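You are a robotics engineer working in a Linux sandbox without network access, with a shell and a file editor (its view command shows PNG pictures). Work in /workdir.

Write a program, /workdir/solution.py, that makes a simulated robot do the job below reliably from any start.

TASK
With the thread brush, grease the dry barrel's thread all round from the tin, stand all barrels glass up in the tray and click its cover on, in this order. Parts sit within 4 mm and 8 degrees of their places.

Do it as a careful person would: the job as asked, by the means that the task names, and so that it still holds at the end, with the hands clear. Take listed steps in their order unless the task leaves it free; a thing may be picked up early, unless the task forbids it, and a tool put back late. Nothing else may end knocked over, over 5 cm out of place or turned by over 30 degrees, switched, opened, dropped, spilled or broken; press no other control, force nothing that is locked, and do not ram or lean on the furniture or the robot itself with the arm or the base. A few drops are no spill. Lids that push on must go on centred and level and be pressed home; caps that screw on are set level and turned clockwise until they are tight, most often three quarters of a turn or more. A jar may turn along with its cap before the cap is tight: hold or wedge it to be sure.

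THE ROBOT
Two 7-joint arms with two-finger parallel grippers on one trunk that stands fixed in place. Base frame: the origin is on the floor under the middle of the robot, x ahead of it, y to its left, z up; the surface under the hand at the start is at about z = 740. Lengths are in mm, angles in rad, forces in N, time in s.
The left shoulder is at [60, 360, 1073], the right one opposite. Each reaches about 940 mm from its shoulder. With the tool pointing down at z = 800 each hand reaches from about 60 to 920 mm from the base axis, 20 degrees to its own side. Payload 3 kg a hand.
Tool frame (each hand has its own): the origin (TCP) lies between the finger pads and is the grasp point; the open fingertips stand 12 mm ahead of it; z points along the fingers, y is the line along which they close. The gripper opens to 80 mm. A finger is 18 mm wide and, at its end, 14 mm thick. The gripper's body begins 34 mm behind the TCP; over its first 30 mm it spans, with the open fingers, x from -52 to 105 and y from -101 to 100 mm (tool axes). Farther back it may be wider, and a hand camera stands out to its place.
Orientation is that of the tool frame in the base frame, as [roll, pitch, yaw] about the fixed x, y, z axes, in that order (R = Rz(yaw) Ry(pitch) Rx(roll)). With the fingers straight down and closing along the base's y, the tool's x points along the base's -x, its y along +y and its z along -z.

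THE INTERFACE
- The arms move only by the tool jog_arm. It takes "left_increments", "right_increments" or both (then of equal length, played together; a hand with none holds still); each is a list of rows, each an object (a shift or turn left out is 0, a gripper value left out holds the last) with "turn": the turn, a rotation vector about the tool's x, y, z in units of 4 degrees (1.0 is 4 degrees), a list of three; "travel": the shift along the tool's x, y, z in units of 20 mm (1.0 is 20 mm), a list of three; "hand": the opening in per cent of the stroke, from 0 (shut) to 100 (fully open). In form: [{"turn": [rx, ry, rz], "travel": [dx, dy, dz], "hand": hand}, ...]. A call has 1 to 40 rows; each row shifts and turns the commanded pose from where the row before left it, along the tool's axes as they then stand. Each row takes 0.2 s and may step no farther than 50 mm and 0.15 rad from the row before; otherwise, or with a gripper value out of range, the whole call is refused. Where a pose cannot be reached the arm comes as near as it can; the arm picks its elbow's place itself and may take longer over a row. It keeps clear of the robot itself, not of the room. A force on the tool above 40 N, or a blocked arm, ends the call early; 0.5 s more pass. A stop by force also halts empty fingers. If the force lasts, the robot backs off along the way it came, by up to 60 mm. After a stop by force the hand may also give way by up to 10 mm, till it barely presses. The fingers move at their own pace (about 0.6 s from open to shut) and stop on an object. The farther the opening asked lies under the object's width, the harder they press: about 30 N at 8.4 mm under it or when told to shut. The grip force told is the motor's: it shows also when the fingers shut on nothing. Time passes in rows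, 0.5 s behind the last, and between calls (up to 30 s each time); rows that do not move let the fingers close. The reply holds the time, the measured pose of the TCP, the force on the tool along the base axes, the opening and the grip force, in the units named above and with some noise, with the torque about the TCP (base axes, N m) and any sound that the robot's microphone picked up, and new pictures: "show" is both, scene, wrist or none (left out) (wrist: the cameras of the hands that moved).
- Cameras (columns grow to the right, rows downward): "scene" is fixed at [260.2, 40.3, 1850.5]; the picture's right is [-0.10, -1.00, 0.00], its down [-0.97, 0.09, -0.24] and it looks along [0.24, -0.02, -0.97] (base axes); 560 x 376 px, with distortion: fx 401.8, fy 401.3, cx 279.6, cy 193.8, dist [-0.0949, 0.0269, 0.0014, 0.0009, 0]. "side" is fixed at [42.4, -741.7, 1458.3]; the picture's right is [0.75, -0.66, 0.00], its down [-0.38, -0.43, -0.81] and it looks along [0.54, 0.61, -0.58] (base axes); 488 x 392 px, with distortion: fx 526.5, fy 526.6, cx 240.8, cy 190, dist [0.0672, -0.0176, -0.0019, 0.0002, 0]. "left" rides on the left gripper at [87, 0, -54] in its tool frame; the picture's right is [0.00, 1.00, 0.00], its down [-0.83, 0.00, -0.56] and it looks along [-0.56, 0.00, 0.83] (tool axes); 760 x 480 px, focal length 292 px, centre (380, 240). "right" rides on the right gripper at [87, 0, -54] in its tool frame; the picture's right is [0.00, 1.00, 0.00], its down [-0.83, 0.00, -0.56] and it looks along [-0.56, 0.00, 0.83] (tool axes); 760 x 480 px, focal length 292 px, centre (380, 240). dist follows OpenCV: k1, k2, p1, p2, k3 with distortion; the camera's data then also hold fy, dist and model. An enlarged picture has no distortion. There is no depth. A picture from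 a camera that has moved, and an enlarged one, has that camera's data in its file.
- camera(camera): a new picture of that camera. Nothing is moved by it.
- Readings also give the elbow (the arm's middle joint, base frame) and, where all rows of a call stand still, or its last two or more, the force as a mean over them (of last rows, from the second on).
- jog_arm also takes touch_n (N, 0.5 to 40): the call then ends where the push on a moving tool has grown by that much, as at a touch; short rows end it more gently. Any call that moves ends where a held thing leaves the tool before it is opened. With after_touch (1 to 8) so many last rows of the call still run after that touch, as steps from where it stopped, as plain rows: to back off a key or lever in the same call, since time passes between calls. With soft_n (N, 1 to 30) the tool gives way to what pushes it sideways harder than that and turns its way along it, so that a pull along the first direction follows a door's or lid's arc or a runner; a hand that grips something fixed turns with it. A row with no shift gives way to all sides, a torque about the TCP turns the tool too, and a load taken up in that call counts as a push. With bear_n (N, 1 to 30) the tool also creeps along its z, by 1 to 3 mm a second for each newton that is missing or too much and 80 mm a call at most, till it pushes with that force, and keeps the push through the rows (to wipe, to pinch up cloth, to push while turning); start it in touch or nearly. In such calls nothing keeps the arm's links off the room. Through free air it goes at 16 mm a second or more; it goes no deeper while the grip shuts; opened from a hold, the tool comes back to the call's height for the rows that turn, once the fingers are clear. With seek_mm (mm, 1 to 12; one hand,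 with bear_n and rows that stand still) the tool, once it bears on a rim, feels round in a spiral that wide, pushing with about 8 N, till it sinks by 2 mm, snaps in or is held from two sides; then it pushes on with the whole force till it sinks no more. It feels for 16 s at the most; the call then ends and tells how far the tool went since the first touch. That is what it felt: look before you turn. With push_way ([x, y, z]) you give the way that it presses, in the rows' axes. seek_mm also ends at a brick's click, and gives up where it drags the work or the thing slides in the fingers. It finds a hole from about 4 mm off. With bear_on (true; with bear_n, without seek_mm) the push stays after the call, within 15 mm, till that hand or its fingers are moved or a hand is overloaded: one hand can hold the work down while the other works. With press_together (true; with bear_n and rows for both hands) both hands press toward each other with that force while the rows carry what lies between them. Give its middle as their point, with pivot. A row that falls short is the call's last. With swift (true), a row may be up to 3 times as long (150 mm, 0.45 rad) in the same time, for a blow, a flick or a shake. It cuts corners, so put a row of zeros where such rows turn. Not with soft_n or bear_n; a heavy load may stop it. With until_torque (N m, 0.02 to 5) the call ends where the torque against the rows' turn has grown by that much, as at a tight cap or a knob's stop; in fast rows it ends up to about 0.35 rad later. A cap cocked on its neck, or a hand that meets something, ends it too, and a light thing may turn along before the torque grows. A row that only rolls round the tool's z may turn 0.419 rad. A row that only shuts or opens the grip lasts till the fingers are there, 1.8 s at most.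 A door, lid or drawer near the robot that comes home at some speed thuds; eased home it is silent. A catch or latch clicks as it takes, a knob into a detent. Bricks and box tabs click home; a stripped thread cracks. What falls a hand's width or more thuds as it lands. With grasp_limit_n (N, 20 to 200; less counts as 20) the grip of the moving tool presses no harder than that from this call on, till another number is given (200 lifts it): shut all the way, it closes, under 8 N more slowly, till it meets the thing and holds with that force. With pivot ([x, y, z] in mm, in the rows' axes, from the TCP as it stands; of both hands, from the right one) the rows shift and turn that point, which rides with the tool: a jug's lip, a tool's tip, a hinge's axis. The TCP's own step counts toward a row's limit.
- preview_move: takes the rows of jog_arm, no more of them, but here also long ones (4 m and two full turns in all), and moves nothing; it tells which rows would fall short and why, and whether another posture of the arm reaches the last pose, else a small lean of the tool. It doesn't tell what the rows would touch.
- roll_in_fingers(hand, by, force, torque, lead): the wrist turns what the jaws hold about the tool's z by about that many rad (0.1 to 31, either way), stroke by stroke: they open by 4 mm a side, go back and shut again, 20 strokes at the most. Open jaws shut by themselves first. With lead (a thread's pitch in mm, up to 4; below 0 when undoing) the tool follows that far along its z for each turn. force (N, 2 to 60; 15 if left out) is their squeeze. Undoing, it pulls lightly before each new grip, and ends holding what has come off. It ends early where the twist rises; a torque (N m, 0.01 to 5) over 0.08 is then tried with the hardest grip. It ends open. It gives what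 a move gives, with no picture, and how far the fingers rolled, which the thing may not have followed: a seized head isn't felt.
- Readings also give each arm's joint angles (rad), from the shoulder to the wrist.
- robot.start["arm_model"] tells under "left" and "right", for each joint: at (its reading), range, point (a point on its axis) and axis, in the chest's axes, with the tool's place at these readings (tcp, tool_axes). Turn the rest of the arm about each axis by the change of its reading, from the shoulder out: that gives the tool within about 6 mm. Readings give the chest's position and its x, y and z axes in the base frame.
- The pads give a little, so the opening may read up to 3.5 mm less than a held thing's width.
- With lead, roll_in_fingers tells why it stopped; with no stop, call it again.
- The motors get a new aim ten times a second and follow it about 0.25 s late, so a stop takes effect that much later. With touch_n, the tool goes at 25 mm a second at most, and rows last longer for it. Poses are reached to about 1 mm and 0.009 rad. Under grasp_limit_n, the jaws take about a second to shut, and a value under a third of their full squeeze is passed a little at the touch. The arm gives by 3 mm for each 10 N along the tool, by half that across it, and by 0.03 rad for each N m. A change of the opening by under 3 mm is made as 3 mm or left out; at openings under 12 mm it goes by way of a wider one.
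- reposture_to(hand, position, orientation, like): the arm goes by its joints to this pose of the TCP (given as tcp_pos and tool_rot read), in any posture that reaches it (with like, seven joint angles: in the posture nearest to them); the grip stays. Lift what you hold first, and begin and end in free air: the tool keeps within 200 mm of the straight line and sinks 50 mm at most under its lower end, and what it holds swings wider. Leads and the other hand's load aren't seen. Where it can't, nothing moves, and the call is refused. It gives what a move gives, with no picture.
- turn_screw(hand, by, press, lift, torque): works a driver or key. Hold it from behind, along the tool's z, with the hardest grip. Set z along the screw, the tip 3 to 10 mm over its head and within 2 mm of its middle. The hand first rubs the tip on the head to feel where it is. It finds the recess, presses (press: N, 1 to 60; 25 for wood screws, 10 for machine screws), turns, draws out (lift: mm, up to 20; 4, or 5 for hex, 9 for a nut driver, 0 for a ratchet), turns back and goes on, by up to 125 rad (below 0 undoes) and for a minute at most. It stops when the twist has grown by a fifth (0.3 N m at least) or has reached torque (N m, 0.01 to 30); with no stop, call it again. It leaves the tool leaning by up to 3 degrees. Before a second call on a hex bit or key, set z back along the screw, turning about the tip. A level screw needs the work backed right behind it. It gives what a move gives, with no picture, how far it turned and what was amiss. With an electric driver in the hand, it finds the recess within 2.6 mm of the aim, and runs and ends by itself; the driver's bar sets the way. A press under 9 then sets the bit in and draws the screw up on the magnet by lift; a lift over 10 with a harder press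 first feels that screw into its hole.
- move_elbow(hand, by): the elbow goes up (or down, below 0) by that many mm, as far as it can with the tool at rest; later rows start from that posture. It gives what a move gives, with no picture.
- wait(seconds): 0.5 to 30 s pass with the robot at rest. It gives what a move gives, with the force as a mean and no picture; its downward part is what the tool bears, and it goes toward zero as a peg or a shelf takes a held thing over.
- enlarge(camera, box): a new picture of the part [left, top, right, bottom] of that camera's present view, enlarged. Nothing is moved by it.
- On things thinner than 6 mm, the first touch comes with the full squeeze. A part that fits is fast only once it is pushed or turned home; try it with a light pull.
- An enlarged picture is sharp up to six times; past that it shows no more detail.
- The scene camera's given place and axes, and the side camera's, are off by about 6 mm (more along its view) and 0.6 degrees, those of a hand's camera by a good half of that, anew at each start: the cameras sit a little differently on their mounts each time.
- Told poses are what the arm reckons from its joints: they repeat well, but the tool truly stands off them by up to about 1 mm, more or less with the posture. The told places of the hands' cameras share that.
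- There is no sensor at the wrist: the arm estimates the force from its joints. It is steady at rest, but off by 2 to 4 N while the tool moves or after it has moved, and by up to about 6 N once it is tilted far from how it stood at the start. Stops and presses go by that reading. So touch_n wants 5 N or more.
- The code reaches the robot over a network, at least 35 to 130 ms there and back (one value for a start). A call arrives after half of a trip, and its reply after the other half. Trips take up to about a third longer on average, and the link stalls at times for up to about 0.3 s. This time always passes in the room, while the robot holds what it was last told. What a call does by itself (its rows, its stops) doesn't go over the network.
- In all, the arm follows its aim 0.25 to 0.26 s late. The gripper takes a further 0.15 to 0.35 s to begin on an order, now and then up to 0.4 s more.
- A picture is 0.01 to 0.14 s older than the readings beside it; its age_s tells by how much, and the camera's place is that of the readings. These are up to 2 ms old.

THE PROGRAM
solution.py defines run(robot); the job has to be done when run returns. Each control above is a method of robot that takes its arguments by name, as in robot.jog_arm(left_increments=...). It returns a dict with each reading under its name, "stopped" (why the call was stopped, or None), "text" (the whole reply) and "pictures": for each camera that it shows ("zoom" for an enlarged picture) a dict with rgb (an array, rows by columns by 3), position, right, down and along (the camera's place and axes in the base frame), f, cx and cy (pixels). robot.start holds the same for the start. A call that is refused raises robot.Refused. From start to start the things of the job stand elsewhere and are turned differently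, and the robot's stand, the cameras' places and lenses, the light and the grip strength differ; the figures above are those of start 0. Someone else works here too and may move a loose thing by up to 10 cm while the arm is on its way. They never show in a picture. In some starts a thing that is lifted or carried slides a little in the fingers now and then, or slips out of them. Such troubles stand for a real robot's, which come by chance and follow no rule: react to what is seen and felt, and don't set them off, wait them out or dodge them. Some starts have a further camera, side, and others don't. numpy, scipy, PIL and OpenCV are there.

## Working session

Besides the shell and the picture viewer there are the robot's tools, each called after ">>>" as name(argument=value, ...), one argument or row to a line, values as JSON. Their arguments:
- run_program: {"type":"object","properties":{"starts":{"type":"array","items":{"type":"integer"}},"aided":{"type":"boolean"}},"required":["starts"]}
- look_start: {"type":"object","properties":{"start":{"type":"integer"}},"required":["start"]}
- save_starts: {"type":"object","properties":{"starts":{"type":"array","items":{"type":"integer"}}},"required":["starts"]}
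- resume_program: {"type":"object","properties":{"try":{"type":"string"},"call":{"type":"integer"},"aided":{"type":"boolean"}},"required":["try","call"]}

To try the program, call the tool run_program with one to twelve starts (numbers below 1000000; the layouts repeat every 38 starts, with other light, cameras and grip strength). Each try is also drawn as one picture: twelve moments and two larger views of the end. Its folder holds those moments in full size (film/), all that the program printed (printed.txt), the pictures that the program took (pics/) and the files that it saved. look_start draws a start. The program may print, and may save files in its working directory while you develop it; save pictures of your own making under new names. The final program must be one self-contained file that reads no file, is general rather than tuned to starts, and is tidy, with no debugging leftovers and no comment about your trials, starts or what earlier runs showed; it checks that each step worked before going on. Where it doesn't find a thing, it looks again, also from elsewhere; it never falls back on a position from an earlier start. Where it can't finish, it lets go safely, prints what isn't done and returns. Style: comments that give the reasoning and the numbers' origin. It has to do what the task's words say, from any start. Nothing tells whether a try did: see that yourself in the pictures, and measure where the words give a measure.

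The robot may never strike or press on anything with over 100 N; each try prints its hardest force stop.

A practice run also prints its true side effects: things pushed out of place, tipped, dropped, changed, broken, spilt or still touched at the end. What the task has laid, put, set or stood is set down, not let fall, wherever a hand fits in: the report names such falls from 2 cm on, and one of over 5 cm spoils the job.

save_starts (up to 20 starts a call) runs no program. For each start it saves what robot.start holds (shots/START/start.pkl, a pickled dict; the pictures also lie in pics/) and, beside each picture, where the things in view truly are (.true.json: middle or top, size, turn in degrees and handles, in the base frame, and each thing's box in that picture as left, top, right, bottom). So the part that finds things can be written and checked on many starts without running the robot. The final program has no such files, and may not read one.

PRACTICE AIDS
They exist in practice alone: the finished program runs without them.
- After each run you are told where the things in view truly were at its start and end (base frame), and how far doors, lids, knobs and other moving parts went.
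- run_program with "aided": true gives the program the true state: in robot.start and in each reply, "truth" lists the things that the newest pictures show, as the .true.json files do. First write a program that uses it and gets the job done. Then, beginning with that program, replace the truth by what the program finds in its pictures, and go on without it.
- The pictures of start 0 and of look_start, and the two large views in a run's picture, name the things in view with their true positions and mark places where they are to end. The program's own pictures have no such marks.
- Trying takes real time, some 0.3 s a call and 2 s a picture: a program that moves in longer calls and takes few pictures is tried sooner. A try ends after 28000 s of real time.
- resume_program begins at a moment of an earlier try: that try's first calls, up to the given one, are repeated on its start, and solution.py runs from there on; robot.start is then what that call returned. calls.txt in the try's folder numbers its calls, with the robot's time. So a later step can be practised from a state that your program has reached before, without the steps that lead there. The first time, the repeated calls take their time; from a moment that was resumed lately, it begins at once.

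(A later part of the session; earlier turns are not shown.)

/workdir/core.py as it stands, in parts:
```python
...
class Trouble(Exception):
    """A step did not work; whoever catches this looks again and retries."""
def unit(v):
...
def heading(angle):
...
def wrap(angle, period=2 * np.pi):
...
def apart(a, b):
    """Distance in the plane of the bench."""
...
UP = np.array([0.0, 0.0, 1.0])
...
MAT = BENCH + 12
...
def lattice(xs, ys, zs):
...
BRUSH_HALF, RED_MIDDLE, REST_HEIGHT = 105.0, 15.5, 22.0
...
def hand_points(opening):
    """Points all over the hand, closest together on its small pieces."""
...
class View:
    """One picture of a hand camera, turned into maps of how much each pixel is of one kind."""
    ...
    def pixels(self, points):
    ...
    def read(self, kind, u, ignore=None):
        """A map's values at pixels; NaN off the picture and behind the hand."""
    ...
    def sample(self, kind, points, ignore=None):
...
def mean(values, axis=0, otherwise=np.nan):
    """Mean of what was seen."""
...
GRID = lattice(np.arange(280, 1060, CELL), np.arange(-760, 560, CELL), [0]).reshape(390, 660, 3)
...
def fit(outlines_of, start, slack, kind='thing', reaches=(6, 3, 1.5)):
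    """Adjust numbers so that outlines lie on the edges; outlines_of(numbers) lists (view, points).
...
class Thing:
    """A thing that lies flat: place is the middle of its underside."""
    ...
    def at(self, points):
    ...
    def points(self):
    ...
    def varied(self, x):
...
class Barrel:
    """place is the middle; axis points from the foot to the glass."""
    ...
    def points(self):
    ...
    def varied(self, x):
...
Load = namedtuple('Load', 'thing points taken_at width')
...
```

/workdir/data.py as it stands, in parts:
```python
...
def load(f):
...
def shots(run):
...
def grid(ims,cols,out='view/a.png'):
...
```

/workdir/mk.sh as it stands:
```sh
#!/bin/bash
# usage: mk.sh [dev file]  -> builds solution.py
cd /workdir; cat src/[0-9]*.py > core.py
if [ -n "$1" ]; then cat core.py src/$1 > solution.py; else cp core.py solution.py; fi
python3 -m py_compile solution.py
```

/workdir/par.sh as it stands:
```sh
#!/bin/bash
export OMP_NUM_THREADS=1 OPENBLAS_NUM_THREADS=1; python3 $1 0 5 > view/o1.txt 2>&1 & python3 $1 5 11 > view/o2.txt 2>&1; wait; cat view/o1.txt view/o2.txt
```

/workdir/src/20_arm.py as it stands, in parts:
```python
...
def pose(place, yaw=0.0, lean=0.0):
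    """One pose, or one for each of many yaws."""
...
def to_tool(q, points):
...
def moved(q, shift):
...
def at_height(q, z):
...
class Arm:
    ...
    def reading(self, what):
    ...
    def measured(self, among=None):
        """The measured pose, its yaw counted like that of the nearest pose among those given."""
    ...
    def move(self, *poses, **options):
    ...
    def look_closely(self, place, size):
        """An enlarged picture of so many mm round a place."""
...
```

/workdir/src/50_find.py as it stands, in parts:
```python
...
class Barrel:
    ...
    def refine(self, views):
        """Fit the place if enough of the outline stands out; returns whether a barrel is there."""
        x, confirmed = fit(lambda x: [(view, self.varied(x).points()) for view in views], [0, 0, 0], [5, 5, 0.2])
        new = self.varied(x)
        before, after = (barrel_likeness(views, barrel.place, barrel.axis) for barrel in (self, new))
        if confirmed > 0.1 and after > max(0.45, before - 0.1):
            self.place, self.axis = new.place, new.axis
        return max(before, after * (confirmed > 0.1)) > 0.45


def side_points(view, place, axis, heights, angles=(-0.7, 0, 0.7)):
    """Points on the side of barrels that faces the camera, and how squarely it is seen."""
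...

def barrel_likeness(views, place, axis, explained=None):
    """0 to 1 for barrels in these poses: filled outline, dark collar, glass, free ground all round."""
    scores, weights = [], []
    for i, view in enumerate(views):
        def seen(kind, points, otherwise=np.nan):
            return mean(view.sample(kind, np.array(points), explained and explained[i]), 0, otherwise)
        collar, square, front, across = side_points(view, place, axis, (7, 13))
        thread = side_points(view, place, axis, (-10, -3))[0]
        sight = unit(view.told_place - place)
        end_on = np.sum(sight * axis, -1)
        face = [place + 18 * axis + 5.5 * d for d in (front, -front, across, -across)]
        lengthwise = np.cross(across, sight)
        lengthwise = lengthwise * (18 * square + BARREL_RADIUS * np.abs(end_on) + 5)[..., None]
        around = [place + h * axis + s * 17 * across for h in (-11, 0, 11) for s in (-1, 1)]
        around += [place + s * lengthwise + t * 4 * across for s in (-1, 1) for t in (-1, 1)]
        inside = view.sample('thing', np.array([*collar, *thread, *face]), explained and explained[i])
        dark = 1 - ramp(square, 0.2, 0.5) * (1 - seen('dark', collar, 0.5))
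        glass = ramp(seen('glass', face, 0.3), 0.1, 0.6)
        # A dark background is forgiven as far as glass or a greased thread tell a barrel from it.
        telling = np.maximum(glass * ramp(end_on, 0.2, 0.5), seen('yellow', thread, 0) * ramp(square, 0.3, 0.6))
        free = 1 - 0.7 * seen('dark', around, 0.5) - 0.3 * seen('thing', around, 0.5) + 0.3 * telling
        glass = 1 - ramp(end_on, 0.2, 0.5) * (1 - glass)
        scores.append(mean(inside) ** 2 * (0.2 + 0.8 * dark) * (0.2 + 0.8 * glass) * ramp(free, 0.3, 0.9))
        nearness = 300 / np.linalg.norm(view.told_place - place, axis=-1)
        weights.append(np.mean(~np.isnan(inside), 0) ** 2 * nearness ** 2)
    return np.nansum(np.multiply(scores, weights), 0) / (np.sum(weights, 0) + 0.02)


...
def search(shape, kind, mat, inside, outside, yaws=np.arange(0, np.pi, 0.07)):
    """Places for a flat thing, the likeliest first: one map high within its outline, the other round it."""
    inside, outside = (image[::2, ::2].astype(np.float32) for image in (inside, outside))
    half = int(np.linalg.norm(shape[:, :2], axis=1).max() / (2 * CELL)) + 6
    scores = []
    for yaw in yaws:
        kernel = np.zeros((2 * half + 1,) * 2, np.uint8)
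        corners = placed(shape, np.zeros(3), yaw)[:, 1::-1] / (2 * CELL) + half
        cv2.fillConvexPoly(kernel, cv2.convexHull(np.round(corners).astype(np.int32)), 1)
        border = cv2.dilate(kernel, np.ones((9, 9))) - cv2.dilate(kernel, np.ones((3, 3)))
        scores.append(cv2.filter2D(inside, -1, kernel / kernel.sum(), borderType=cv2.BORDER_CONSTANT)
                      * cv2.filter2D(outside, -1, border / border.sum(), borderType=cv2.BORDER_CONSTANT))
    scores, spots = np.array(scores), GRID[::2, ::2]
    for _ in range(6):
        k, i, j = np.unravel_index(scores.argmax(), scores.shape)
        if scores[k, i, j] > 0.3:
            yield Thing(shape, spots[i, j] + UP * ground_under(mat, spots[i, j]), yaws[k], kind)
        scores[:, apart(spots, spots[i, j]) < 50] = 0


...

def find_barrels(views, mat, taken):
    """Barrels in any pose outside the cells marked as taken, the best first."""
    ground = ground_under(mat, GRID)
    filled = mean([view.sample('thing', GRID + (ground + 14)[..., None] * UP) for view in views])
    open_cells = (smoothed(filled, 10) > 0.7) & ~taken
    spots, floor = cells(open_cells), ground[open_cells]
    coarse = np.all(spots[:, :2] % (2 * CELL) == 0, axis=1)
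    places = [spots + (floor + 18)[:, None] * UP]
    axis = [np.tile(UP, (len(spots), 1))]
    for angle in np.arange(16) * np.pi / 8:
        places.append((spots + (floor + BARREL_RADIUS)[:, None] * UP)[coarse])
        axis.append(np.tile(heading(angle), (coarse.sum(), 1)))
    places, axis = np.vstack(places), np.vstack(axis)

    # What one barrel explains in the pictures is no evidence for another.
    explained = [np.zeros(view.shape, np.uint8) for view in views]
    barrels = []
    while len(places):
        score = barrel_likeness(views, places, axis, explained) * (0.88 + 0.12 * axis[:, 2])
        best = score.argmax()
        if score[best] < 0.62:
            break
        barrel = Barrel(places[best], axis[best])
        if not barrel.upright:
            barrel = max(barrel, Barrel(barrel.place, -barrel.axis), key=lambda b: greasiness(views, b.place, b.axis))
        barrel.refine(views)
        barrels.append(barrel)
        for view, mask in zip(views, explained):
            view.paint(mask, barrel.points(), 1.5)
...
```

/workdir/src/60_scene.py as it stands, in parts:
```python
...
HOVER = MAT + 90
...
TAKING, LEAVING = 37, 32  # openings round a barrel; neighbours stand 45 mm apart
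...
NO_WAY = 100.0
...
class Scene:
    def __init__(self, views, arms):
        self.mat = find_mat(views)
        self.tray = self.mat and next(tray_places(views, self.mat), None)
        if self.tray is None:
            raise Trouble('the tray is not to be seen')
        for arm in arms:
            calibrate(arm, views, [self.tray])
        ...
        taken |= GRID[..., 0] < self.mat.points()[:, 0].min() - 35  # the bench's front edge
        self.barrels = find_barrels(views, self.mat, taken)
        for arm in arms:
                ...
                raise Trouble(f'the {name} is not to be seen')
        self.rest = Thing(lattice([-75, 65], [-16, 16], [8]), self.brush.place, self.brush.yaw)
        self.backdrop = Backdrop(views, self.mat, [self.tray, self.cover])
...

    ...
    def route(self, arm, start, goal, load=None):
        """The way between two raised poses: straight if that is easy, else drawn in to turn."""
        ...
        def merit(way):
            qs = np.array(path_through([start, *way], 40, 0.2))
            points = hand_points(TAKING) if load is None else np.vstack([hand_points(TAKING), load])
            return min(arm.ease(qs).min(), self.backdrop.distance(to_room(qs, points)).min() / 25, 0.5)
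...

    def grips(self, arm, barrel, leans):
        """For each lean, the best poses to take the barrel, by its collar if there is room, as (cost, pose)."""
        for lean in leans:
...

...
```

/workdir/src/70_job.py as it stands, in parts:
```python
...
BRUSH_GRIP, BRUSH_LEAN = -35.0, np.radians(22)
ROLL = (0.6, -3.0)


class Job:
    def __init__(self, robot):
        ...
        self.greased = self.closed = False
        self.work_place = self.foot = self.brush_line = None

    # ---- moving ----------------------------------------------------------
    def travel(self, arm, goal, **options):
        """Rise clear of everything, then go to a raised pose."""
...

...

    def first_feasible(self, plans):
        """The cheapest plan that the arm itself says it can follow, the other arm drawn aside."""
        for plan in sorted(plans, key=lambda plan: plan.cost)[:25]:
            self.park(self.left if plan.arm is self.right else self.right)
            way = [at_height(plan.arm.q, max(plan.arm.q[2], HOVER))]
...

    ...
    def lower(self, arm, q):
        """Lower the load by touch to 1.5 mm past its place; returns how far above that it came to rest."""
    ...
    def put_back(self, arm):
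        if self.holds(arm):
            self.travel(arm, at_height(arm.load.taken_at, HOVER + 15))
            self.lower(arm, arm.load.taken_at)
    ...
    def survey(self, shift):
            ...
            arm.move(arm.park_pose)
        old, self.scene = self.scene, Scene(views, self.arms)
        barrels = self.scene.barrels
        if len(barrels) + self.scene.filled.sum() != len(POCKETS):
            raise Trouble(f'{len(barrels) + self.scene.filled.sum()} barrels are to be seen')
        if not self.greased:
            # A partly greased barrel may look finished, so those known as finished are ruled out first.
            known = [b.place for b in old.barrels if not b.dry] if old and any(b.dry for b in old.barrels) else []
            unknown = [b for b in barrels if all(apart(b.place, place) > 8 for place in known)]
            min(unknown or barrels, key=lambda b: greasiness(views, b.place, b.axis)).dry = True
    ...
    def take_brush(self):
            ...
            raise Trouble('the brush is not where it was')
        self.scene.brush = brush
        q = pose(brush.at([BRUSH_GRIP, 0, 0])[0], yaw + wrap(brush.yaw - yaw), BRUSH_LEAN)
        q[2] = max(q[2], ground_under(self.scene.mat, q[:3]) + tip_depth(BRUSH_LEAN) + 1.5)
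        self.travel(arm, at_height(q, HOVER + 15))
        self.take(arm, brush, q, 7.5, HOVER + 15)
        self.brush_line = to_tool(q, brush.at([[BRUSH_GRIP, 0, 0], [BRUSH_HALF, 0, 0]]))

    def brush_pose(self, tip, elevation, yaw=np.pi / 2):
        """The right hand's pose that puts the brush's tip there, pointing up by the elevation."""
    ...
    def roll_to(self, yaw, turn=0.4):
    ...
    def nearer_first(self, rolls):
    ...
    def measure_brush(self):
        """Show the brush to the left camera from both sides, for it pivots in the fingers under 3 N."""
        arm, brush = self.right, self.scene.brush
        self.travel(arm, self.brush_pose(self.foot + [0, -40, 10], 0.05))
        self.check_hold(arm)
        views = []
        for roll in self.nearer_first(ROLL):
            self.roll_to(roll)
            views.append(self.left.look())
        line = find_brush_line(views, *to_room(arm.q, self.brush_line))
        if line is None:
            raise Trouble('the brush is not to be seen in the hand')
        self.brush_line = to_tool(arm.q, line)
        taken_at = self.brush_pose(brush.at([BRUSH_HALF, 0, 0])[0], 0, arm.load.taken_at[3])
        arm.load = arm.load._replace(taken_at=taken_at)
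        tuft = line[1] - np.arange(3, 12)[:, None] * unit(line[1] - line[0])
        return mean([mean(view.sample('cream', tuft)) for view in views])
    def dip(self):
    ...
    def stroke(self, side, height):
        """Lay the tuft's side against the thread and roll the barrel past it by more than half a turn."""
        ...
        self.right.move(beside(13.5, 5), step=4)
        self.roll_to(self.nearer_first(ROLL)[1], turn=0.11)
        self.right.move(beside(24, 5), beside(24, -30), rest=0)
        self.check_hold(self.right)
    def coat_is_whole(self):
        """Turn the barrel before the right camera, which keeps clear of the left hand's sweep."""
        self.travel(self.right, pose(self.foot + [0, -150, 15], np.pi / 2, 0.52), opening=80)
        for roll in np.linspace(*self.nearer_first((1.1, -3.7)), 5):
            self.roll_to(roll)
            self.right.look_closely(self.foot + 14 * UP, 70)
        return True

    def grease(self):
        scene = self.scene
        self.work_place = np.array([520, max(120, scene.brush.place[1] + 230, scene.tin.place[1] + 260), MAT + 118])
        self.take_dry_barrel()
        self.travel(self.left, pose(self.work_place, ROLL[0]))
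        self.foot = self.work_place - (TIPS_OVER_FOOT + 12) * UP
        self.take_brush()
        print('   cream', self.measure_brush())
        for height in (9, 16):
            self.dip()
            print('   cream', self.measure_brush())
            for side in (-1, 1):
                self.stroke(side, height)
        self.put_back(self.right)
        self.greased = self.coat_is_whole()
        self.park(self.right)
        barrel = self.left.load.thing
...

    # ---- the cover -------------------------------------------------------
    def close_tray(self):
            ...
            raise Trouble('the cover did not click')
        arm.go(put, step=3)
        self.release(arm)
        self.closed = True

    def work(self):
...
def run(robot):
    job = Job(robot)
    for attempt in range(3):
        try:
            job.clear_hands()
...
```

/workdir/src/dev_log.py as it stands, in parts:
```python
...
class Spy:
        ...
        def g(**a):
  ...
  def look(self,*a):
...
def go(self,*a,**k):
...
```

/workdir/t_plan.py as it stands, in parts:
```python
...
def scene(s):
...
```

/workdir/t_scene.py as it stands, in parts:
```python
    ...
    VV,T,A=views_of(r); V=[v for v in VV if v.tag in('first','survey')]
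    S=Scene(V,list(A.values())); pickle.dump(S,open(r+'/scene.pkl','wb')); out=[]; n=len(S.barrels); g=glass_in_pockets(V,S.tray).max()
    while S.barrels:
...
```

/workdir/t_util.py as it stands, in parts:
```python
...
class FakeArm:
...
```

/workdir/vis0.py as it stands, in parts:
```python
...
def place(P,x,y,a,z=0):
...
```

View /workdir/view/a.png

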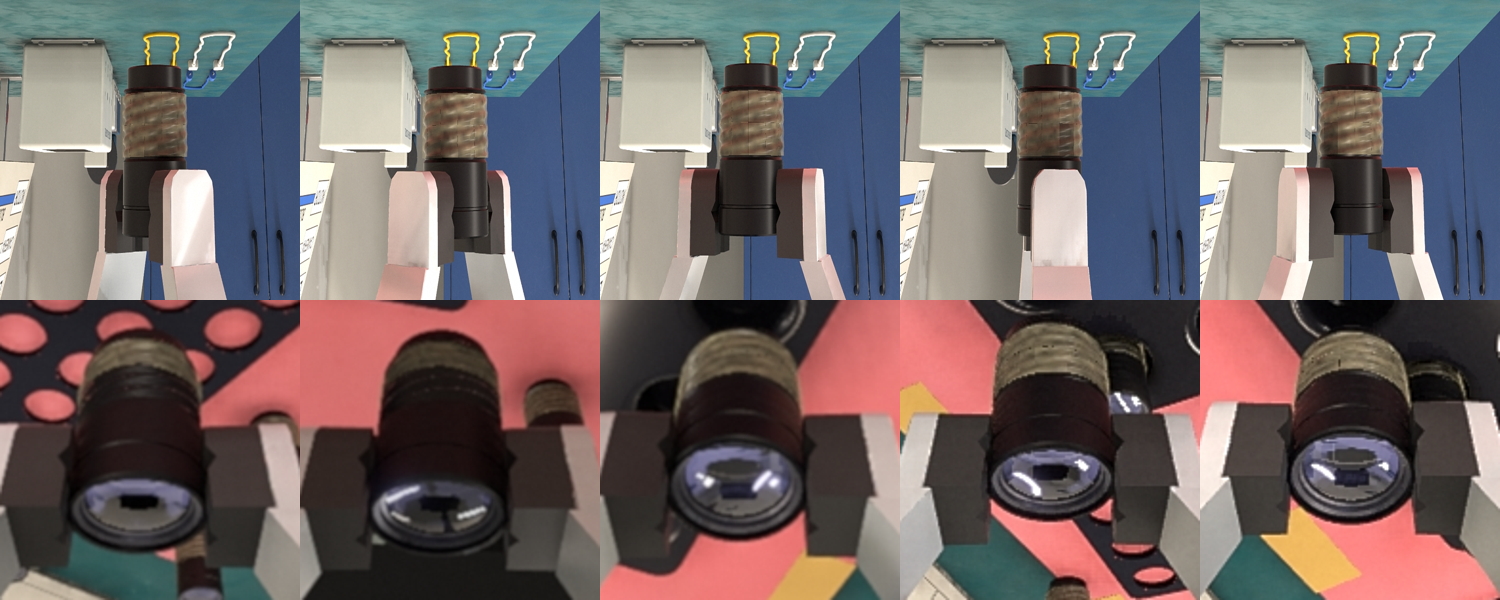

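```bash
cd /workdir && cat >> t_util.py <<'E'
def job_views(run,want):
    S,T=shots(run); V=[]
    for s in S:
        if want(s):
            a=FakeArm(s['hand']); a.q=np.array(s['q']); a.w=s['w']; a.mount_error=np.array(s['mount']); L=s['loads'][s['hand']]
            a.load=L and Load(None,np.array(L),None,None); v=View(s,a); v.s=s; V.append(v)
    return V
E
cat > t_dbg.py <<'E'
exec(open('t_util.py').read())
V=job_views('runs/021_start38',lambda s:s['tag'].endswith('coat_is_whole')); ims=[];ims2=[]
for v in V:
    q=np.array(v.s['qs']['left']); foot=q[:3]-35*UP
    f=unit((v.told_place-foot)*[1,1,0]); ac=np.cross(UP,f); A=np.linspace(-1.2,1.2,120); H=np.linspace(30,-5,140)
    P=foot+H[:,None,None]*UP+12*(f*np.cos(A)[:,None]+ac*np.sin(A)[:,None]); u=v.pixels(P).astype(np.float32)
    ims.append(Image.fromarray(cv2.remap(v.s['rgb'],u[...,0],u[...,1],1)).resize((300,350)))
    ims2.append(Image.fromarray((np.nan_to_num(v.sample('yellow',P))*255).astype(np.uint8)).convert('RGB').resize((300,350)))
    im=np.array(ims[-1]).astype(float); print(im[130:160,120:180].mean((0,1)).round(),im[200:230,120:180].mean((0,1)).round(),im[40:70,120:180].mean((0,1)).round())
grid(ims+ims2,5)
E
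python3 t_dbg.py
```

```text
[96. 78. 61.] [104.  86.  67.] [44. 36. 33.]
[95. 78. 62.] [112.  92.  72.] [69. 53. 51.]
[110.  91.  71.] [113.  93.  73.] [40. 34. 32.]
[84. 68. 53.] [99. 79. 62.] [215. 199. 194.]
[121. 102.  80.] [124. 102.  80.] [36. 32. 31.]
```

View /workdir/view/a.png

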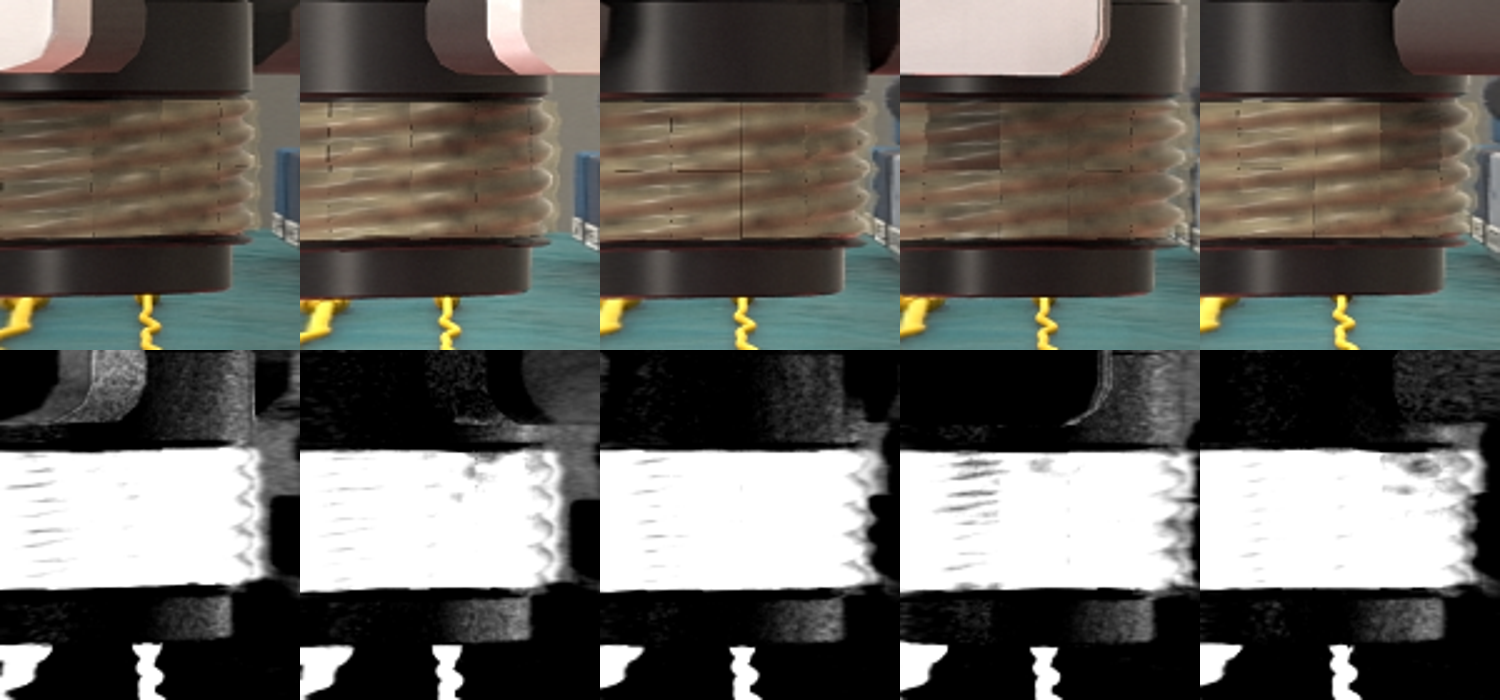

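```bash
cd /workdir && python3 - <<'E'
s=open('src/50_find.py').read()
s=s.replace('''def barrel_likeness(''','''def thinnest_coat(views, foot):
    """How yellow the barest patch of the thread is in side views, at the height that suits it best."""
    def barest(lift):
        patches = [side_points(view, foot, UP, lift + row + np.arange(5), angle + np.linspace(-0.15, 0.15, 5))[0]
                   for view in views for row in (7.5, 14.5) for angle in (-0.48, -0.16, 0.16, 0.48)]
        return min(mean(views[i // 8].sample('yellow', patch), 0, 0.0) for i, patch in enumerate(patches))
    return max(barest(lift) for lift in range(-9, 5))


def barrel_likeness(''')
open('src/50_find.py','w').write(s)
s=open('src/70_job.py').read()
s=s.replace('''        for roll in np.linspace(*self.nearer_first((1.1, -3.7)), 5):
            self.roll_to(roll)
            self.right.look_closely(self.foot + 14 * UP, 70)
        return True
''','''        views = []
        for roll in np.linspace(*self.nearer_first((1.2, -3.7)), 5):
            self.roll_to(roll)
            views.append(self.right.look_closely(self.foot + 14 * UP, 70))
        print('   coat', thinnest_coat(views, self.foot))
        return thinnest_coat(views, self.foot) > 0.6
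''')
s=s.replace('''        self.roll_to(self.nearer_first(ROLL)[1], turn=0.11)
''','''        for roll in self.nearer_first(ROLL)[::-1]:
            self.roll_to(roll, turn=0.11)
''')
s=s.replace('''        self.greased = self.coat_is_whole()
''','''        if not self.coat_is_whole():
            raise Trouble('the thread is not greased all round')
        self.greased = True
''').replace("range(3):\n        try","range(6):\n        try")
open('src/70_job.py','w').write(s)
E
./mk.sh dev_log.py; cat > rep.py <<'E'
import sys,glob,re,os,json
import numpy as np
for d in sorted(glob.glob(f'runs/{sys.argv[1]}_*'),key=lambda d:int(d.split('start')[1])):
    if not os.path.exists(d+'/out.txt'): print(d,'no out'); continue
    L=open(d+'/out.txt').read().split('\n'); g=lambda k:[l.split(k)[1].strip() for l in L if l.strip().startswith(k)]
    print('==',d[5:],'cream',[round(float(x),2) for x in g('cream')],'coat',[round(float(x),2) for x in g('coat')],'tuft',min([float(x.split()[-1]) for x in g('tuft')] or [0]),'low',' '.join(x.split()[0] for x in g('lower')))
    for l in L:
        if l.startswith('   held'):
            v=np.array(re.search(r'\[(.*)\]',l)[1].split(),float)
            if np.abs(v).max()>(3 if 'cover' not in l else 9): print(l[:90])
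        elif l.startswith('  #'):
            if 'as much as was asked' not in l or 'heard' in l or 'lower' not in l: print(re.sub(r'; the commanded pose[^\[]*| \(the readings[^)]*\)|the force on the tool ','',l)[:210])
        elif l.startswith('plan'):
            w=l.split()
            if w[5]!='0' or float(w[7])>3: print(l[:130])
        elif l and not l.startswith('   '): print(l[:200])
E
```

```text
(no output)
```

>>> run_program(
  starts=[42],
  aided=true,
)

```text
start 42: the program ran to its end; ended at 661 s after 322 calls; force stops 0; side effects: none; picture: runs/022_start42/film.png
truly, at the start (base frame, mm): thread brush middle [470.0, -245.0, 774.0], turned 90.0 degrees; dry barrel middle [447.0, -48.0, 770.0], turned 58.0 degrees; small blister tray middle [631.0, -184.0, 763.0], turned 65.0 degrees; finished barrel middle [442.0, 9.0, 770.0], turned 70.0 degrees; finished barrel middle [504.0, -95.0, 770.0], turned -116.0 degrees; finished barrel middle [718.0, 77.0, 770.0], turned -109.0 degrees; finished barrel middle [758.0, -233.0, 770.0], turned -131.0 degrees; finished barrel middle [589.0, 184.0, 752.0], turned -177.0 degrees; finished barrel middle [509.0, -22.0, 770.0], turned -67.0 degrees; finished barrel middle [663.0, 117.0, 770.0], turned 170.0 degrees; small clear cover middle [509.0, -467.0, 762.0], turned -8.0 degrees; grease tin middle [590.0, -347.0, 762.0], turned -93.0 degrees; lot hole plate middle [625.0, 15.0, 754.0], turned -94.0 degrees
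truly, at the end (base frame, mm): thread brush middle [471.0, -243.0, 774.0], turned 90.0 degrees; dry barrel middle [640.0, -113.0, 774.0], turned 49.0 degrees; small blister tray middle [631.0, -184.0, 763.0], turned 65.0 degrees; finished barrel middle [681.0, -133.0, 774.0], turned 1.0 degrees; finished barrel middle [662.0, -174.0, 774.0], turned -122.0 degrees; finished barrel middle [625.0, -256.0, 774.0], turned -76.0 degrees; finished barrel middle [601.0, -195.0, 774.0], turned -149.0 degrees; finished barrel middle [589.0, 184.0, 752.0], turned -177.0 degrees; finished barrel middle [642.0, -214.0, 774.0], turned -90.0 degrees; finished barrel middle [621.0, -154.0, 774.0], turned 122.0 degrees; small clear cover middle [509.0, -467.0, 762.0], turned -8.0 degrees; grease tin middle [590.0, -347.0, 762.0], turned -93.0 degrees
```

```bash
cd /workdir && python3 rep.py 022; grep -c preview runs/022_start42/calls.txt; tail -3 runs/022_start42/calls.txt
```

```text
== 022_start42 cream [0.56, 0.8, 0.8] coat [0.89] tuft 0.85 low 1.5 -0.1 1.3 -0.3 -0.2 -0.2 2.4 1.1
  # 29 grease>take_dry_barrel>take_barrel>take stopped in row 5 (left hand): the held thing left the tool[]
Starting over from a fresh look: the left arm did not get there (stopped in row 5 (left hand): the held thing left the tool; the commanded pose is now the measured one)
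Starting over from a fresh look: a barrel is not where it was
plan 249 t 497 seat_next 0 left 4.5 [589.9, 196.0, 757.5, -1.5, 0.6] [545.1, -62.5, 782.3, -2.7, -1.0]
Starting over from a fresh look: a barrel is not where it was
plan 272 t 540 seat_next 0 left 4.5 [589.1, 195.9, 757.5, -1.6, 0.6] [544.8, -61.8, 782.3, -2.8, -1.0]
Starting over from a fresh look: a barrel is not where it was
plan 295 t 591 seat_next 0 left 4.5 [590.3, 196.0, 757.5, -1.5, 0.6] [545.1, -62.5, 782.3, -2.7, -1.0]
Starting over from a fresh look: a barrel is not where it was
plan 318 t 642 seat_next 0 left 4.5 [589.2, 196.3, 757.5, -1.6, 0.6] [545.1, -62.5, 782.3, -2.7, -1.0]
Starting over from a fresh look: a barrel is not where it was
14
320 654.9 s camera
321 659.3 s jog_arm
322 660.6 s jog_arm
```

```bash
cd /workdir && grep -n "plan\|Starting" runs/022_start42/out.txt | head -12 | cut -c1-120; cat > t_dbg.py <<'E'
exec(open('t_util.py').read())
V=job_views('runs/022_start42',lambda s:s['tag'].endswith('take_barrel')); ims=[]
print([v.s['n'] for v in V])
for v in V[:4]+V[-2:]:
    t=min([t for t in v.s['truth'] if 'barrel' in t['name']],key=lambda t:apart(t['centre'],v.q)); print(v.s['n'],t['name'],t['centre'],t['tilt'],v.q[:3])
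    ims.append(Image.fromarray(v.s['rgb']).resize((507,320)))
grid(ims,3)
b=Barrel([589,184,752],heading(1.6)); v=V[-1]
print(fit(lambda x: [(v, b.varied(x).points())], [0, 0, 0], [5, 5, 0.2]),barrel_likeness([v],b.place,b.axis))
E
python3 t_dbg.py
```

```text
1:plan 23 t 39 grease 0 left 0.1 [448.0, -47.9, 787.0, -1.4, 0.0] [520.0, 120.0, 870.0, 0.0, 0.0]
3:Starting over from a fresh look: the left arm did not get there (stopped in row 5 (left hand): the held thing left the
4:plan 52 t 105 grease 0 left 0.1 [447.9, -46.7, 787.0, -1.3, 0.0] [520.0, 120.0, 870.0, 0.0, 0.0]
5:Starting over from a fresh look: a barrel is not where it was
6:plan 75 t 160 grease 0 left 0.2 [491.5, 20.2, 787.0, -0.6, 0.0] [520.0, 120.0, 870.0, 0.0, 0.0]
24:plan 153 t 341 grease 0 left 0.7 [491.0, 20.6, 787.0, -0.6, 0.0] [640.0, -113.8, 791.0, -1.2, 0.0]
27:plan 163 t 362 seat_next 0 right 0.6 [442.8, 9.6, 787.0, 1.3, 0.0] [680.7, -132.6, 791.0, 0.1, 0.0]
30:plan 177 t 384 seat_next 0 right 0.6 [505.0, -95.0, 787.0, 1.1, 0.0] [662.1, -173.7, 791.0, 0.8, 0.0]
33:plan 191 t 405 seat_next 0 right 0.5 [509.9, -21.7, 787.0, 1.2, 0.0] [643.0, -214.5, 791.0, 0.8, 0.0]
36:plan 205 t 427 seat_next 0 right 0.6 [664.0, 116.5, 787.0, 1.2, 0.0] [621.2, -154.6, 791.0, 0.4, 0.0]
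39:plan 219 t 448 seat_next 0 right 0.7 [719.7, 76.7, 788.4, 1.1, 0.2] [624.5, -254.8, 792.4, 1.6, 0.2]
43:plan 233 t 470 seat_next 0 right 0.6 [759.6, -233.0, 787.0, 0.6, 0.0] [602.4, -195.8, 791.0, 0.3, 0.0]
[25, 54, 77, 165, 179, 193, 207, 221, 235, 251, 274, 297, 320]
25 dry barrel [447.0, -48.0, 770.0] 0 [447.2 -47.7 841. ]
54 finished barrel [442.0, 9.0, 770.0] 0 [447.8 -47.3 842. ]
77 dry barrel [490.0, 20.0, 770.0] 0 [491.2  20.  841.2]
165 finished barrel [442.0, 9.0, 770.0] 0 [443.1   9.2 841.2]
297 finished barrel [589.0, 184.0, 752.0] 90 [590.6 196.  842.3]
320 finished barrel [589.0, 184.0, 752.0] 90 [588.8 196.3 841.1]
(array([0.71, 0.14, 0.02]), np.float64(0.6623376623376623)) 0.12929452428566232
```

View /workdir/view/a.png

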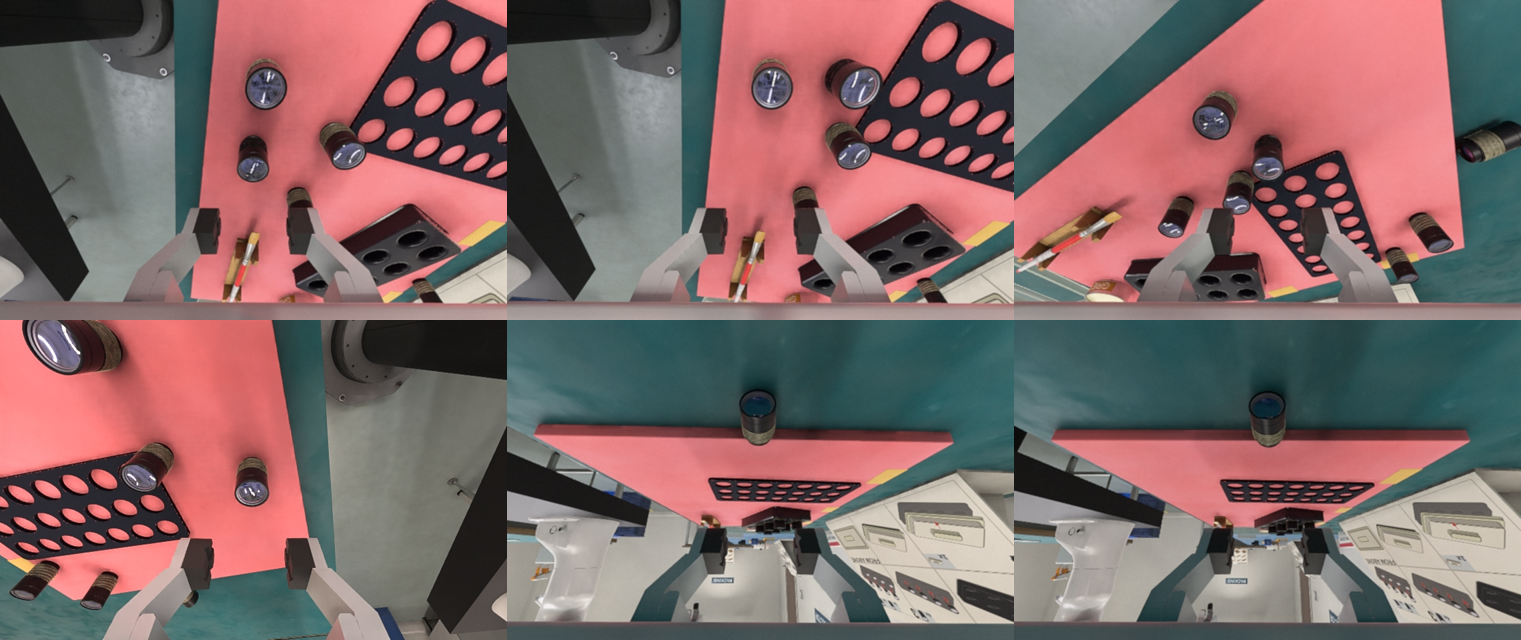

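```bash
cd /workdir && python3 - <<'E'
s=open('src/50_find.py').read()
s=s.replace('''        if confirmed > 0.1 and after > max(0.45, before - 0.1):
            self.place, self.axis = new.place, new.axis
        return max(before, after * (confirmed > 0.1)) > 0.45
''','''        if confirmed > 0.55 or confirmed > 0.1 and after > max(0.45, before - 0.1):
            self.place, self.axis = new.place, new.axis
            return True
        return before > 0.45
''')
s=s.replace('''def find_barrels(views, mat, taken):
    """Barrels in any pose outside the cells marked as taken, the best first."""''','''def find_barrels(views, mat, taken, count):
    """Up to so many barrels, standing or lying, outside the cells marked as taken; the best first."""''')
s=s.replace("    while len(places):","    while len(places) and len(barrels) < count:").replace("score[best] < 0.62","score[best] < 0.55")
open('src/50_find.py','w').write(s)
s=open('src/60_scene.py').read()
s=s.replace("find_barrels(views, self.mat, taken)","find_barrels(views, self.mat, taken, np.sum(~self.filled))")
open('src/60_scene.py','w').write(s)
E
./mk.sh dev_log.py
```

```text
(no output)
```

>>> resume_program(
  try="022_start42",
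  call=322,
  aided=true,
)

```text
start 42: the program ran to its end; ended at 1404 s after 348 calls; force stops 0; side effects: none; picture: runs/023_start42/film.png
truly, at the start (base frame, mm): thread brush middle [470.0, -245.0, 774.0], turned 90.0 degrees; dry barrel middle [447.0, -48.0, 770.0], turned 58.0 degrees; small blister tray middle [631.0, -184.0, 763.0], turned 65.0 degrees; finished barrel middle [442.0, 9.0, 770.0], turned 70.0 degrees; finished barrel middle [504.0, -95.0, 770.0], turned -116.0 degrees; finished barrel middle [718.0, 77.0, 770.0], turned -109.0 degrees; finished barrel middle [758.0, -233.0, 770.0], turned -131.0 degrees; finished barrel middle [589.0, 184.0, 752.0], turned -177.0 degrees; finished barrel middle [509.0, -22.0, 770.0], turned -67.0 degrees; finished barrel middle [663.0, 117.0, 770.0], turned 170.0 degrees; small clear cover middle [509.0, -467.0, 762.0], turned -8.0 degrees; grease tin middle [590.0, -347.0, 762.0], turned -93.0 degrees; lot hole plate middle [625.0, 15.0, 754.0], turned -94.0 degrees
truly, at the end (base frame, mm): thread brush middle [519.0, -77.0, 756.0], turned 94.0 degrees; dry barrel middle [640.0, -113.0, 774.0], turned 49.0 degrees; small blister tray middle [631.0, -184.0, 763.0], turned 65.0 degrees; finished barrel middle [681.0, -133.0, 774.0], turned 1.0 degrees; finished barrel middle [662.0, -174.0, 774.0], turned -122.0 degrees; finished barrel middle [625.0, -256.0, 774.0], turned -76.0 degrees; finished barrel middle [601.0, -195.0, 774.0], turned -149.0 degrees; finished barrel middle [520.0, 154.0, 770.0], turned 21.0 degrees; finished barrel middle [642.0, -214.0, 774.0], turned -90.0 degrees; finished barrel middle [621.0, -154.0, 774.0], turned 122.0 degrees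; small clear cover middle [509.0, -467.0, 762.0], turned -8.0 degrees; grease tin middle [590.0, -347.0, 762.0], turned -93.0 degrees
```

```bash
cd /workdir && ls runs | tail -3 && cut -c1-190 runs/023_start42/out.txt | head -60; cat runs/023_start42/printed.txt | tail -5
```

```text
021_start38
022_start42
023_start42
plan 19 t 693 grease 0 left 4.5 [588.4, 196.2, 757.5, -1.5, 0.6] [545.1, -62.5, 782.3, -2.7, -1.0]
   lower -0.8 [-2.3 -1.   2.8]
plan 31 t 728 grease 0 left 0.1 [550.0, -60.0, 787.0, -1.2, 0.0] [520.0, 120.0, 870.0, 0.0, 0.0]
  # 45 grease>measure_brush>travel None ['right hand out of reach, approached as far as the arm can: row 6 (row 6: the arm would meet the other arm; short by 11.0 mm and 0.0 rad)']
Starting over from a fresh look: the right arm did not get there (out of reach)
  # 48 clear_hands>put_back>lower>lower stopped in row 10 (right hand): the force on the tool changed by as much as was asked; the commanded pose now lies on the row's line, as far along as 
   lower -0.4 [-0.1  1.1  3.2]
   lower 0.2 [-1.8  0.8  5.6]
plan 78 t 829 grease 0 left 0.1 [551.8, -58.7, 787.0, -1.2, 0.0] [520.0, 120.0, 870.0, 0.0, 0.0]
  # 85 grease>travel stopped in row 16 (left hand): the held thing left the tool; the commanded pose is now the measured one []
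Starting over from a fresh look: the left arm did not get there (stopped in row 16 (left hand): the held thing left the tool; the commanded pose is now the measured one)
plan 108 t 892 grease 0 left 0.2 [521.6, 122.6, 787.0, -1.0, 0.0] [520.0, 120.0, 870.0, 0.0, 0.0]
   held 124 finished  [ 0.  -0.3  0.7] tilt 0
   held 126 finished  [-0.4  0.4  1. ] tilt 1
   tuft [-0.3  0.8 -0.6  1.4] 0.81
   cream 0.7688529226515028
  # 127 grease>dip>travel stopped in row 5 (right hand): the held thing left the tool; the commanded pose is now the measured one []
Starting over from a fresh look: the right arm did not get there (stopped in row 5 (right hand): the held thing left the tool; the commanded pose is now the measured one)
  # 134 clear_hands>put_back>lower>lower stopped in row 10 (left hand): the force on the tool changed by as much as was asked; the commanded pose now lies on the row's line, as far along as 
   lower 0.8 [-1.  -0.3  0.8]
plan 157 t 993 grease 0 left 0.2 [522.3, 122.5, 787.0, -1.0, 0.0] [520.0, 149.8, 870.0, 0.0, 0.0]
   held 173 finished  [ 0.3 -0.5 -0.2] tilt 0
   held 175 finished  [-0.1 -0.5  0.5] tilt 0
   tuft [-1.1 -1.2  2.1  0.1] 0.72
   cream 0.8121194574568007
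   held 177 thread br [ 1.5 -0.2 -1.2] tilt 48
   held 183 finished  [ 0.2 -0.3  0.3] tilt 0
   held 185 finished  [ 0.1 -0.2  0.2] tilt 0
   tuft [-1.2  1.3  6.4 -0.3] 0.72
   cream 0.7917915715111626
   held 197 thread br [ 1.1  0.5 -1.8] tilt 50
   held 203 finished  [0.4 0.3 0.4] tilt 0
   held 205 finished  [ 0.7  0.1 -0.3] tilt 0
   tuft [-0.6  1.4  7.6  0.6] 0.74
   cream 0.7925030390421549
  # 218 grease>put_back>lower>lower stopped in row 10 (right hand): the force on the tool changed by as much as was asked; the commanded pose now lies on the row's line, as far along as the 
   lower 0.3 [0.9 0.1 3.5]
   coat 0.39998210906982423
Starting over from a fresh look: the thread is not greased all round
  # 237 clear_hands>put_back>lower>lower stopped in row 10 (left hand): the force on the tool changed by as much as was asked; the commanded pose now lies on the row's line, as far along as 
   lower 1.2 [-0.3  0.3  1.9]
plan 260 t 1214 grease 0 left 0.2 [523.7, 122.3, 787.0, -1.0, 0.0] [520.0, 150.6, 870.0, 0.0, 0.0]
   held 276 finished  [ 0.1 -0.4 -0.2] tilt 0
   held 278 finished  [ 0.3 -0.3 -0.2] tilt 0
   tuft [-2.9 -0.2  3.2  1.8] 0.72
   cream 0.8219166861640083
   held 280 thread br [ 2.2 -0.3 -1.9] tilt 49
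   held 286 finished  [ 1.   0.5 -0.4] tilt 0
   held 288 finished  [ 0.8  0.  -0.6] tilt 0
   tuft [ 0.2 -0.8  2.9  0.1] 0.72
   cream 0.7870461410946317
   held 300 thread br [ 1.1  0.3 -1.8] tilt 50
   held 306 finished  [ 0.7 -0.2 -0.8] tilt 0
  # 307 grease>measure_brush>roll_to stopped in row 5 (left hand): the held thing left the tool; the commanded pose is now the measured one []
Starting over from a fresh look: the left arm did not get there (stopped in row 5 (left hand): the held thing left the tool; the commanded pose is now the measured one)
  # 310 clear_hands>put_back>lower>lower stopped in row 10 (right hand): the force on the tool changed by as much as was asked; the commanded pose now lies on the row's line, as far along as
   lower 1.8 [-1.2  1.   1.9]
plan 337 t 1377 grease 0 left 0.3 [521.5, 150.6, 787.0, -1.0, 0.0] [520.0, 154.8, 870.0, 0.0, 0.0]
  # 344 grease>travel stopped in row 14 (left hand): the held thing left the tool; the commanded pose is now the measured one []
Starting over from a fresh look: the left arm did not get there (stopped in row 14 (left hand): the held thing left the tool; the commanded pose is now the measured one)
```

```bash
cd /workdir
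python3 - <<'E'
s=open('src/70_job.py').read()
a=s.index("    def travel("); b=s.index("    def first_feasible(")
s=s[:a]+'''    def other(self, arm):
        return self.left if arm is self.right else self.right

    def travel(self, arm, goal, **options):
        """Rise clear of everything and go to a raised pose; near the other hand, go straight and don't turn."""
        def stand_off(q):
            return moved(q, [0, arm.sign * max(0, 240 - apart(q, self.other(arm).q)), 0])
        start = at_height(arm.q, max(arm.q[2], HOVER))
        way = self.scene.route(arm, stand_off(start), stand_off(goal), arm.load) if self.scene else []
        arm.move(start, stand_off(start), *way, goal, **options)

    def park(self, arm):
        if np.linalg.norm((arm.q - arm.park_pose)[:3]) > 20:
            self.travel(arm, at_height(arm.park_pose, max(HOVER + 60, arm.q[2])), rest=0)
            arm.move(arm.park_pose)

'''+s[b:]
s=s.replace("self.park(self.left if plan.arm is self.right else self.right)","self.park(self.other(plan.arm))")
s=s.replace("        self.work_place = self.foot = self.brush_line = None\n","        self.work_place = self.foot = self.brush_line = self.brush_home = None\n        self.rows_to_brush = []\n")
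s=s.replace('''        old, self.scene = self.scene, Scene(views, self.arms)
''','''        old, self.scene = self.scene, Scene(views, self.arms, self.brush_home)
        self.brush_home = self.scene.brush_home
''')
s=s.replace('''        arm, brush = self.right, self.scene.brush
        self.travel(arm, self.brush_pose(self.foot''','''        arm = self.right
        self.travel(arm, self.brush_pose(self.foot''')
s=s.replace('''        self.brush_line = to_tool(arm.q, line)
        taken_at = self.brush_pose(brush.at([BRUSH_HALF, 0, 0])[0], 0, arm.load.taken_at[3])
        arm.load = arm.load._replace(taken_at=taken_at)
''','''        self.note_brush_line(to_tool(arm.q, line))
''')
s=s.replace('''        self.brush_line = to_tool(q, brush.at([[BRUSH_GRIP, 0, 0], [BRUSH_HALF, 0, 0]]))
''','''        self.note_brush_line(to_tool(q, brush.at([[BRUSH_GRIP, 0, 0], [BRUSH_HALF, 0, 0]])))

    def note_brush_line(self, line):
        """Note how the brush lies in the hand, and with it the pose that lays it level on its rest."""
        self.brush_line, home = line, self.brush_home
        q = self.brush_pose(home.at([BRUSH_HALF, 0, 0])[0], 0, wrap(home.yaw - 0.8) + 0.8)
        self.right.load = self.right.load._replace(back_to=q)
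''')
s=s.replace('''        self.scene.brush = brush
''','''        self.scene.brush = brush
        if apart(brush.place, self.brush_home.place) < 8:
            self.brush_home = brush
''')
s=s.replace("taken_at","back_to")
s=s.replace('''        self.work_place = np.array([520, max(120, scene.brush.place[1] + 230, scene.tin.place[1] + 260), MAT + 118])
''','''        self.work_place = scene.work_place()
''')
s=s.replace('''        self.take_brush()
        print('   cream', self.measure_brush())
        for height in (9, 16):
            self.dip()
            print('   cream', self.measure_brush())
            for side in (-1, 1):
                self.stroke(side, height)
        self.put_back(self.right)
        if not self.coat_is_whole():
''','''        if self.rows_to_brush:
            self.take_brush()
            print('   cream', self.measure_brush())
        while self.rows_to_brush:
            self.dip()
            print('   cream', self.measure_brush())
            for side in (-1, 1):
                self.stroke(side, self.rows_to_brush[0])
            self.rows_to_brush.pop(0)
        self.put_back(self.right)
        if not self.coat_is_whole():
            self.rows_to_brush = list(THREAD_ROWS)
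''').replace("self.rows_to_brush = []","self.rows_to_brush = list(THREAD_ROWS)")
s=s.replace("ROLL = (0.6, -3.0)","ROLL = (0.6, -3.0)\nTHREAD_ROWS = (9.5, 16.5)")
s=s.replace('''        if not self.greased:
            self.grease()
''','''        if not self.greased:
            self.grease()
        self.tidy_brush()
''')
s=s.replace('''    # ---- the cover''','''    def tidy_brush(self):
        """Lay the brush back on its rest if it has fallen or been moved."""
        if np.linalg.norm(self.scene.brush.place - self.brush_home.place) > 15:
            self.park(self.left)
            self.take_brush()
            self.put_back(self.right)

    # ---- the cover''')
s=s.replace('''            self.lower(arm, arm.load.back_to)
        if arm.load:''','''            self.lower(arm, arm.load.back_to)
            if arm.load.thing is self.scene.brush:
                self.scene.brush = self.brush_home
        if arm.load:''')
s=s.replace("range(6):\n        try","range(12):\n        try")
s=s.replace('''        arm.go(put, step=3)
''','''        print('   pressed', (arm.measured() - put)[:3].round(1), arm.reading('wrist_force'))
        arm.go(put, step=3)
''').replace('''        self.closed = True
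''','''        self.travel(arm, at_height(put, HOVER + 70), opening=80)
        arm.look()
        self.closed = True
''')
open('src/70_job.py','w').write(s)
s=open('src/60_scene.py').read()
s=s.replace("taken_at","back_to").replace("def __init__(self, views, arms):","def __init__(self, views, arms, brush_home):")
s=s.replace("        self.rest = Thing(lattice([-75, 65], [-16, 16], [8]), self.brush.place, self.brush.yaw)","        self.brush_home = brush_home or self.brush\n        self.rest = Thing(lattice([-75, 65], [-16, 16], [8]), self.brush_home.place, self.brush_home.yaw)")
s=s.replace("np.vstack([hand_points(TAKING), load])","np.vstack([hand_points(TAKING), load.points])")
s=s.replace('''    def grips(''','''    def work_place(self):
        """Where the left hand holds the barrel for brushing: out of the right hand's way to brush and tin,
        and over bare mat, where a barrel that slips does no harm."""
        nearest = np.array([540, max(60, self.brush_home.place[1] + 230, self.tin.place[1] + 250), MAT + 108])
        off = GRID - nearest
        merit = np.minimum(self.bare, 40) - apart(GRID, nearest) / 10
        merit[(np.abs(off[..., 0]) > 100) | (off[..., 1] < 0) | (off[..., 1] > 150)] = -NO_WAY
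        return GRID.reshape(-1, 3)[merit.argmax()] + nearest[2] * UP

    def grips(''')
open('src/60_scene.py','w').write(s)
s=open('t_scene.py').read().replace("list(A.values()))","list(A.values()),None); print(S.work_place(),S.bare[tuple(((S.work_place()-GRID[0,0])[:2]/2).astype(int))].round(),end=' ')"); open('t_scene.py','w').write(s)
E
./mk.sh dev_log.py && ./par.sh t_scene.py | cut -c1-50
```

```text
[584. 222. 860.] 40.0 43 8 0.2 . . . . . . . LAYl8
[488.  60. 860.] 40.0 42 8 0.15 . . . . . . . Sl4.
[538.  60. 860.] 36.0 47 8 0.09 . . . . . . . . | 
[544. 186. 860.] 40.0 52 8 0.09 . . . . . . . LAYl
[594. 134. 860.] 40.0 53 8 0.03 . . . . . . . l4.1
[544.  96. 860.] 40.0 58 8 0.09 . . . . . . . . | 
[482.  88. 860.] 40.0 60 8 0.17 . . . . . . . . | 
[498.  60. 860.] 41.0 64 8 0.17 . . . . . . . . | 
[534. 152. 860.] 40.0 67 8 0.03 . . . . . . . LAYl
[540. 112. 860.] 40.0 71 8 0.11 . . . . . . . . | 
[536. 106. 860.] 40.0 73 8 0.03 . . . . . . . LAYl
```

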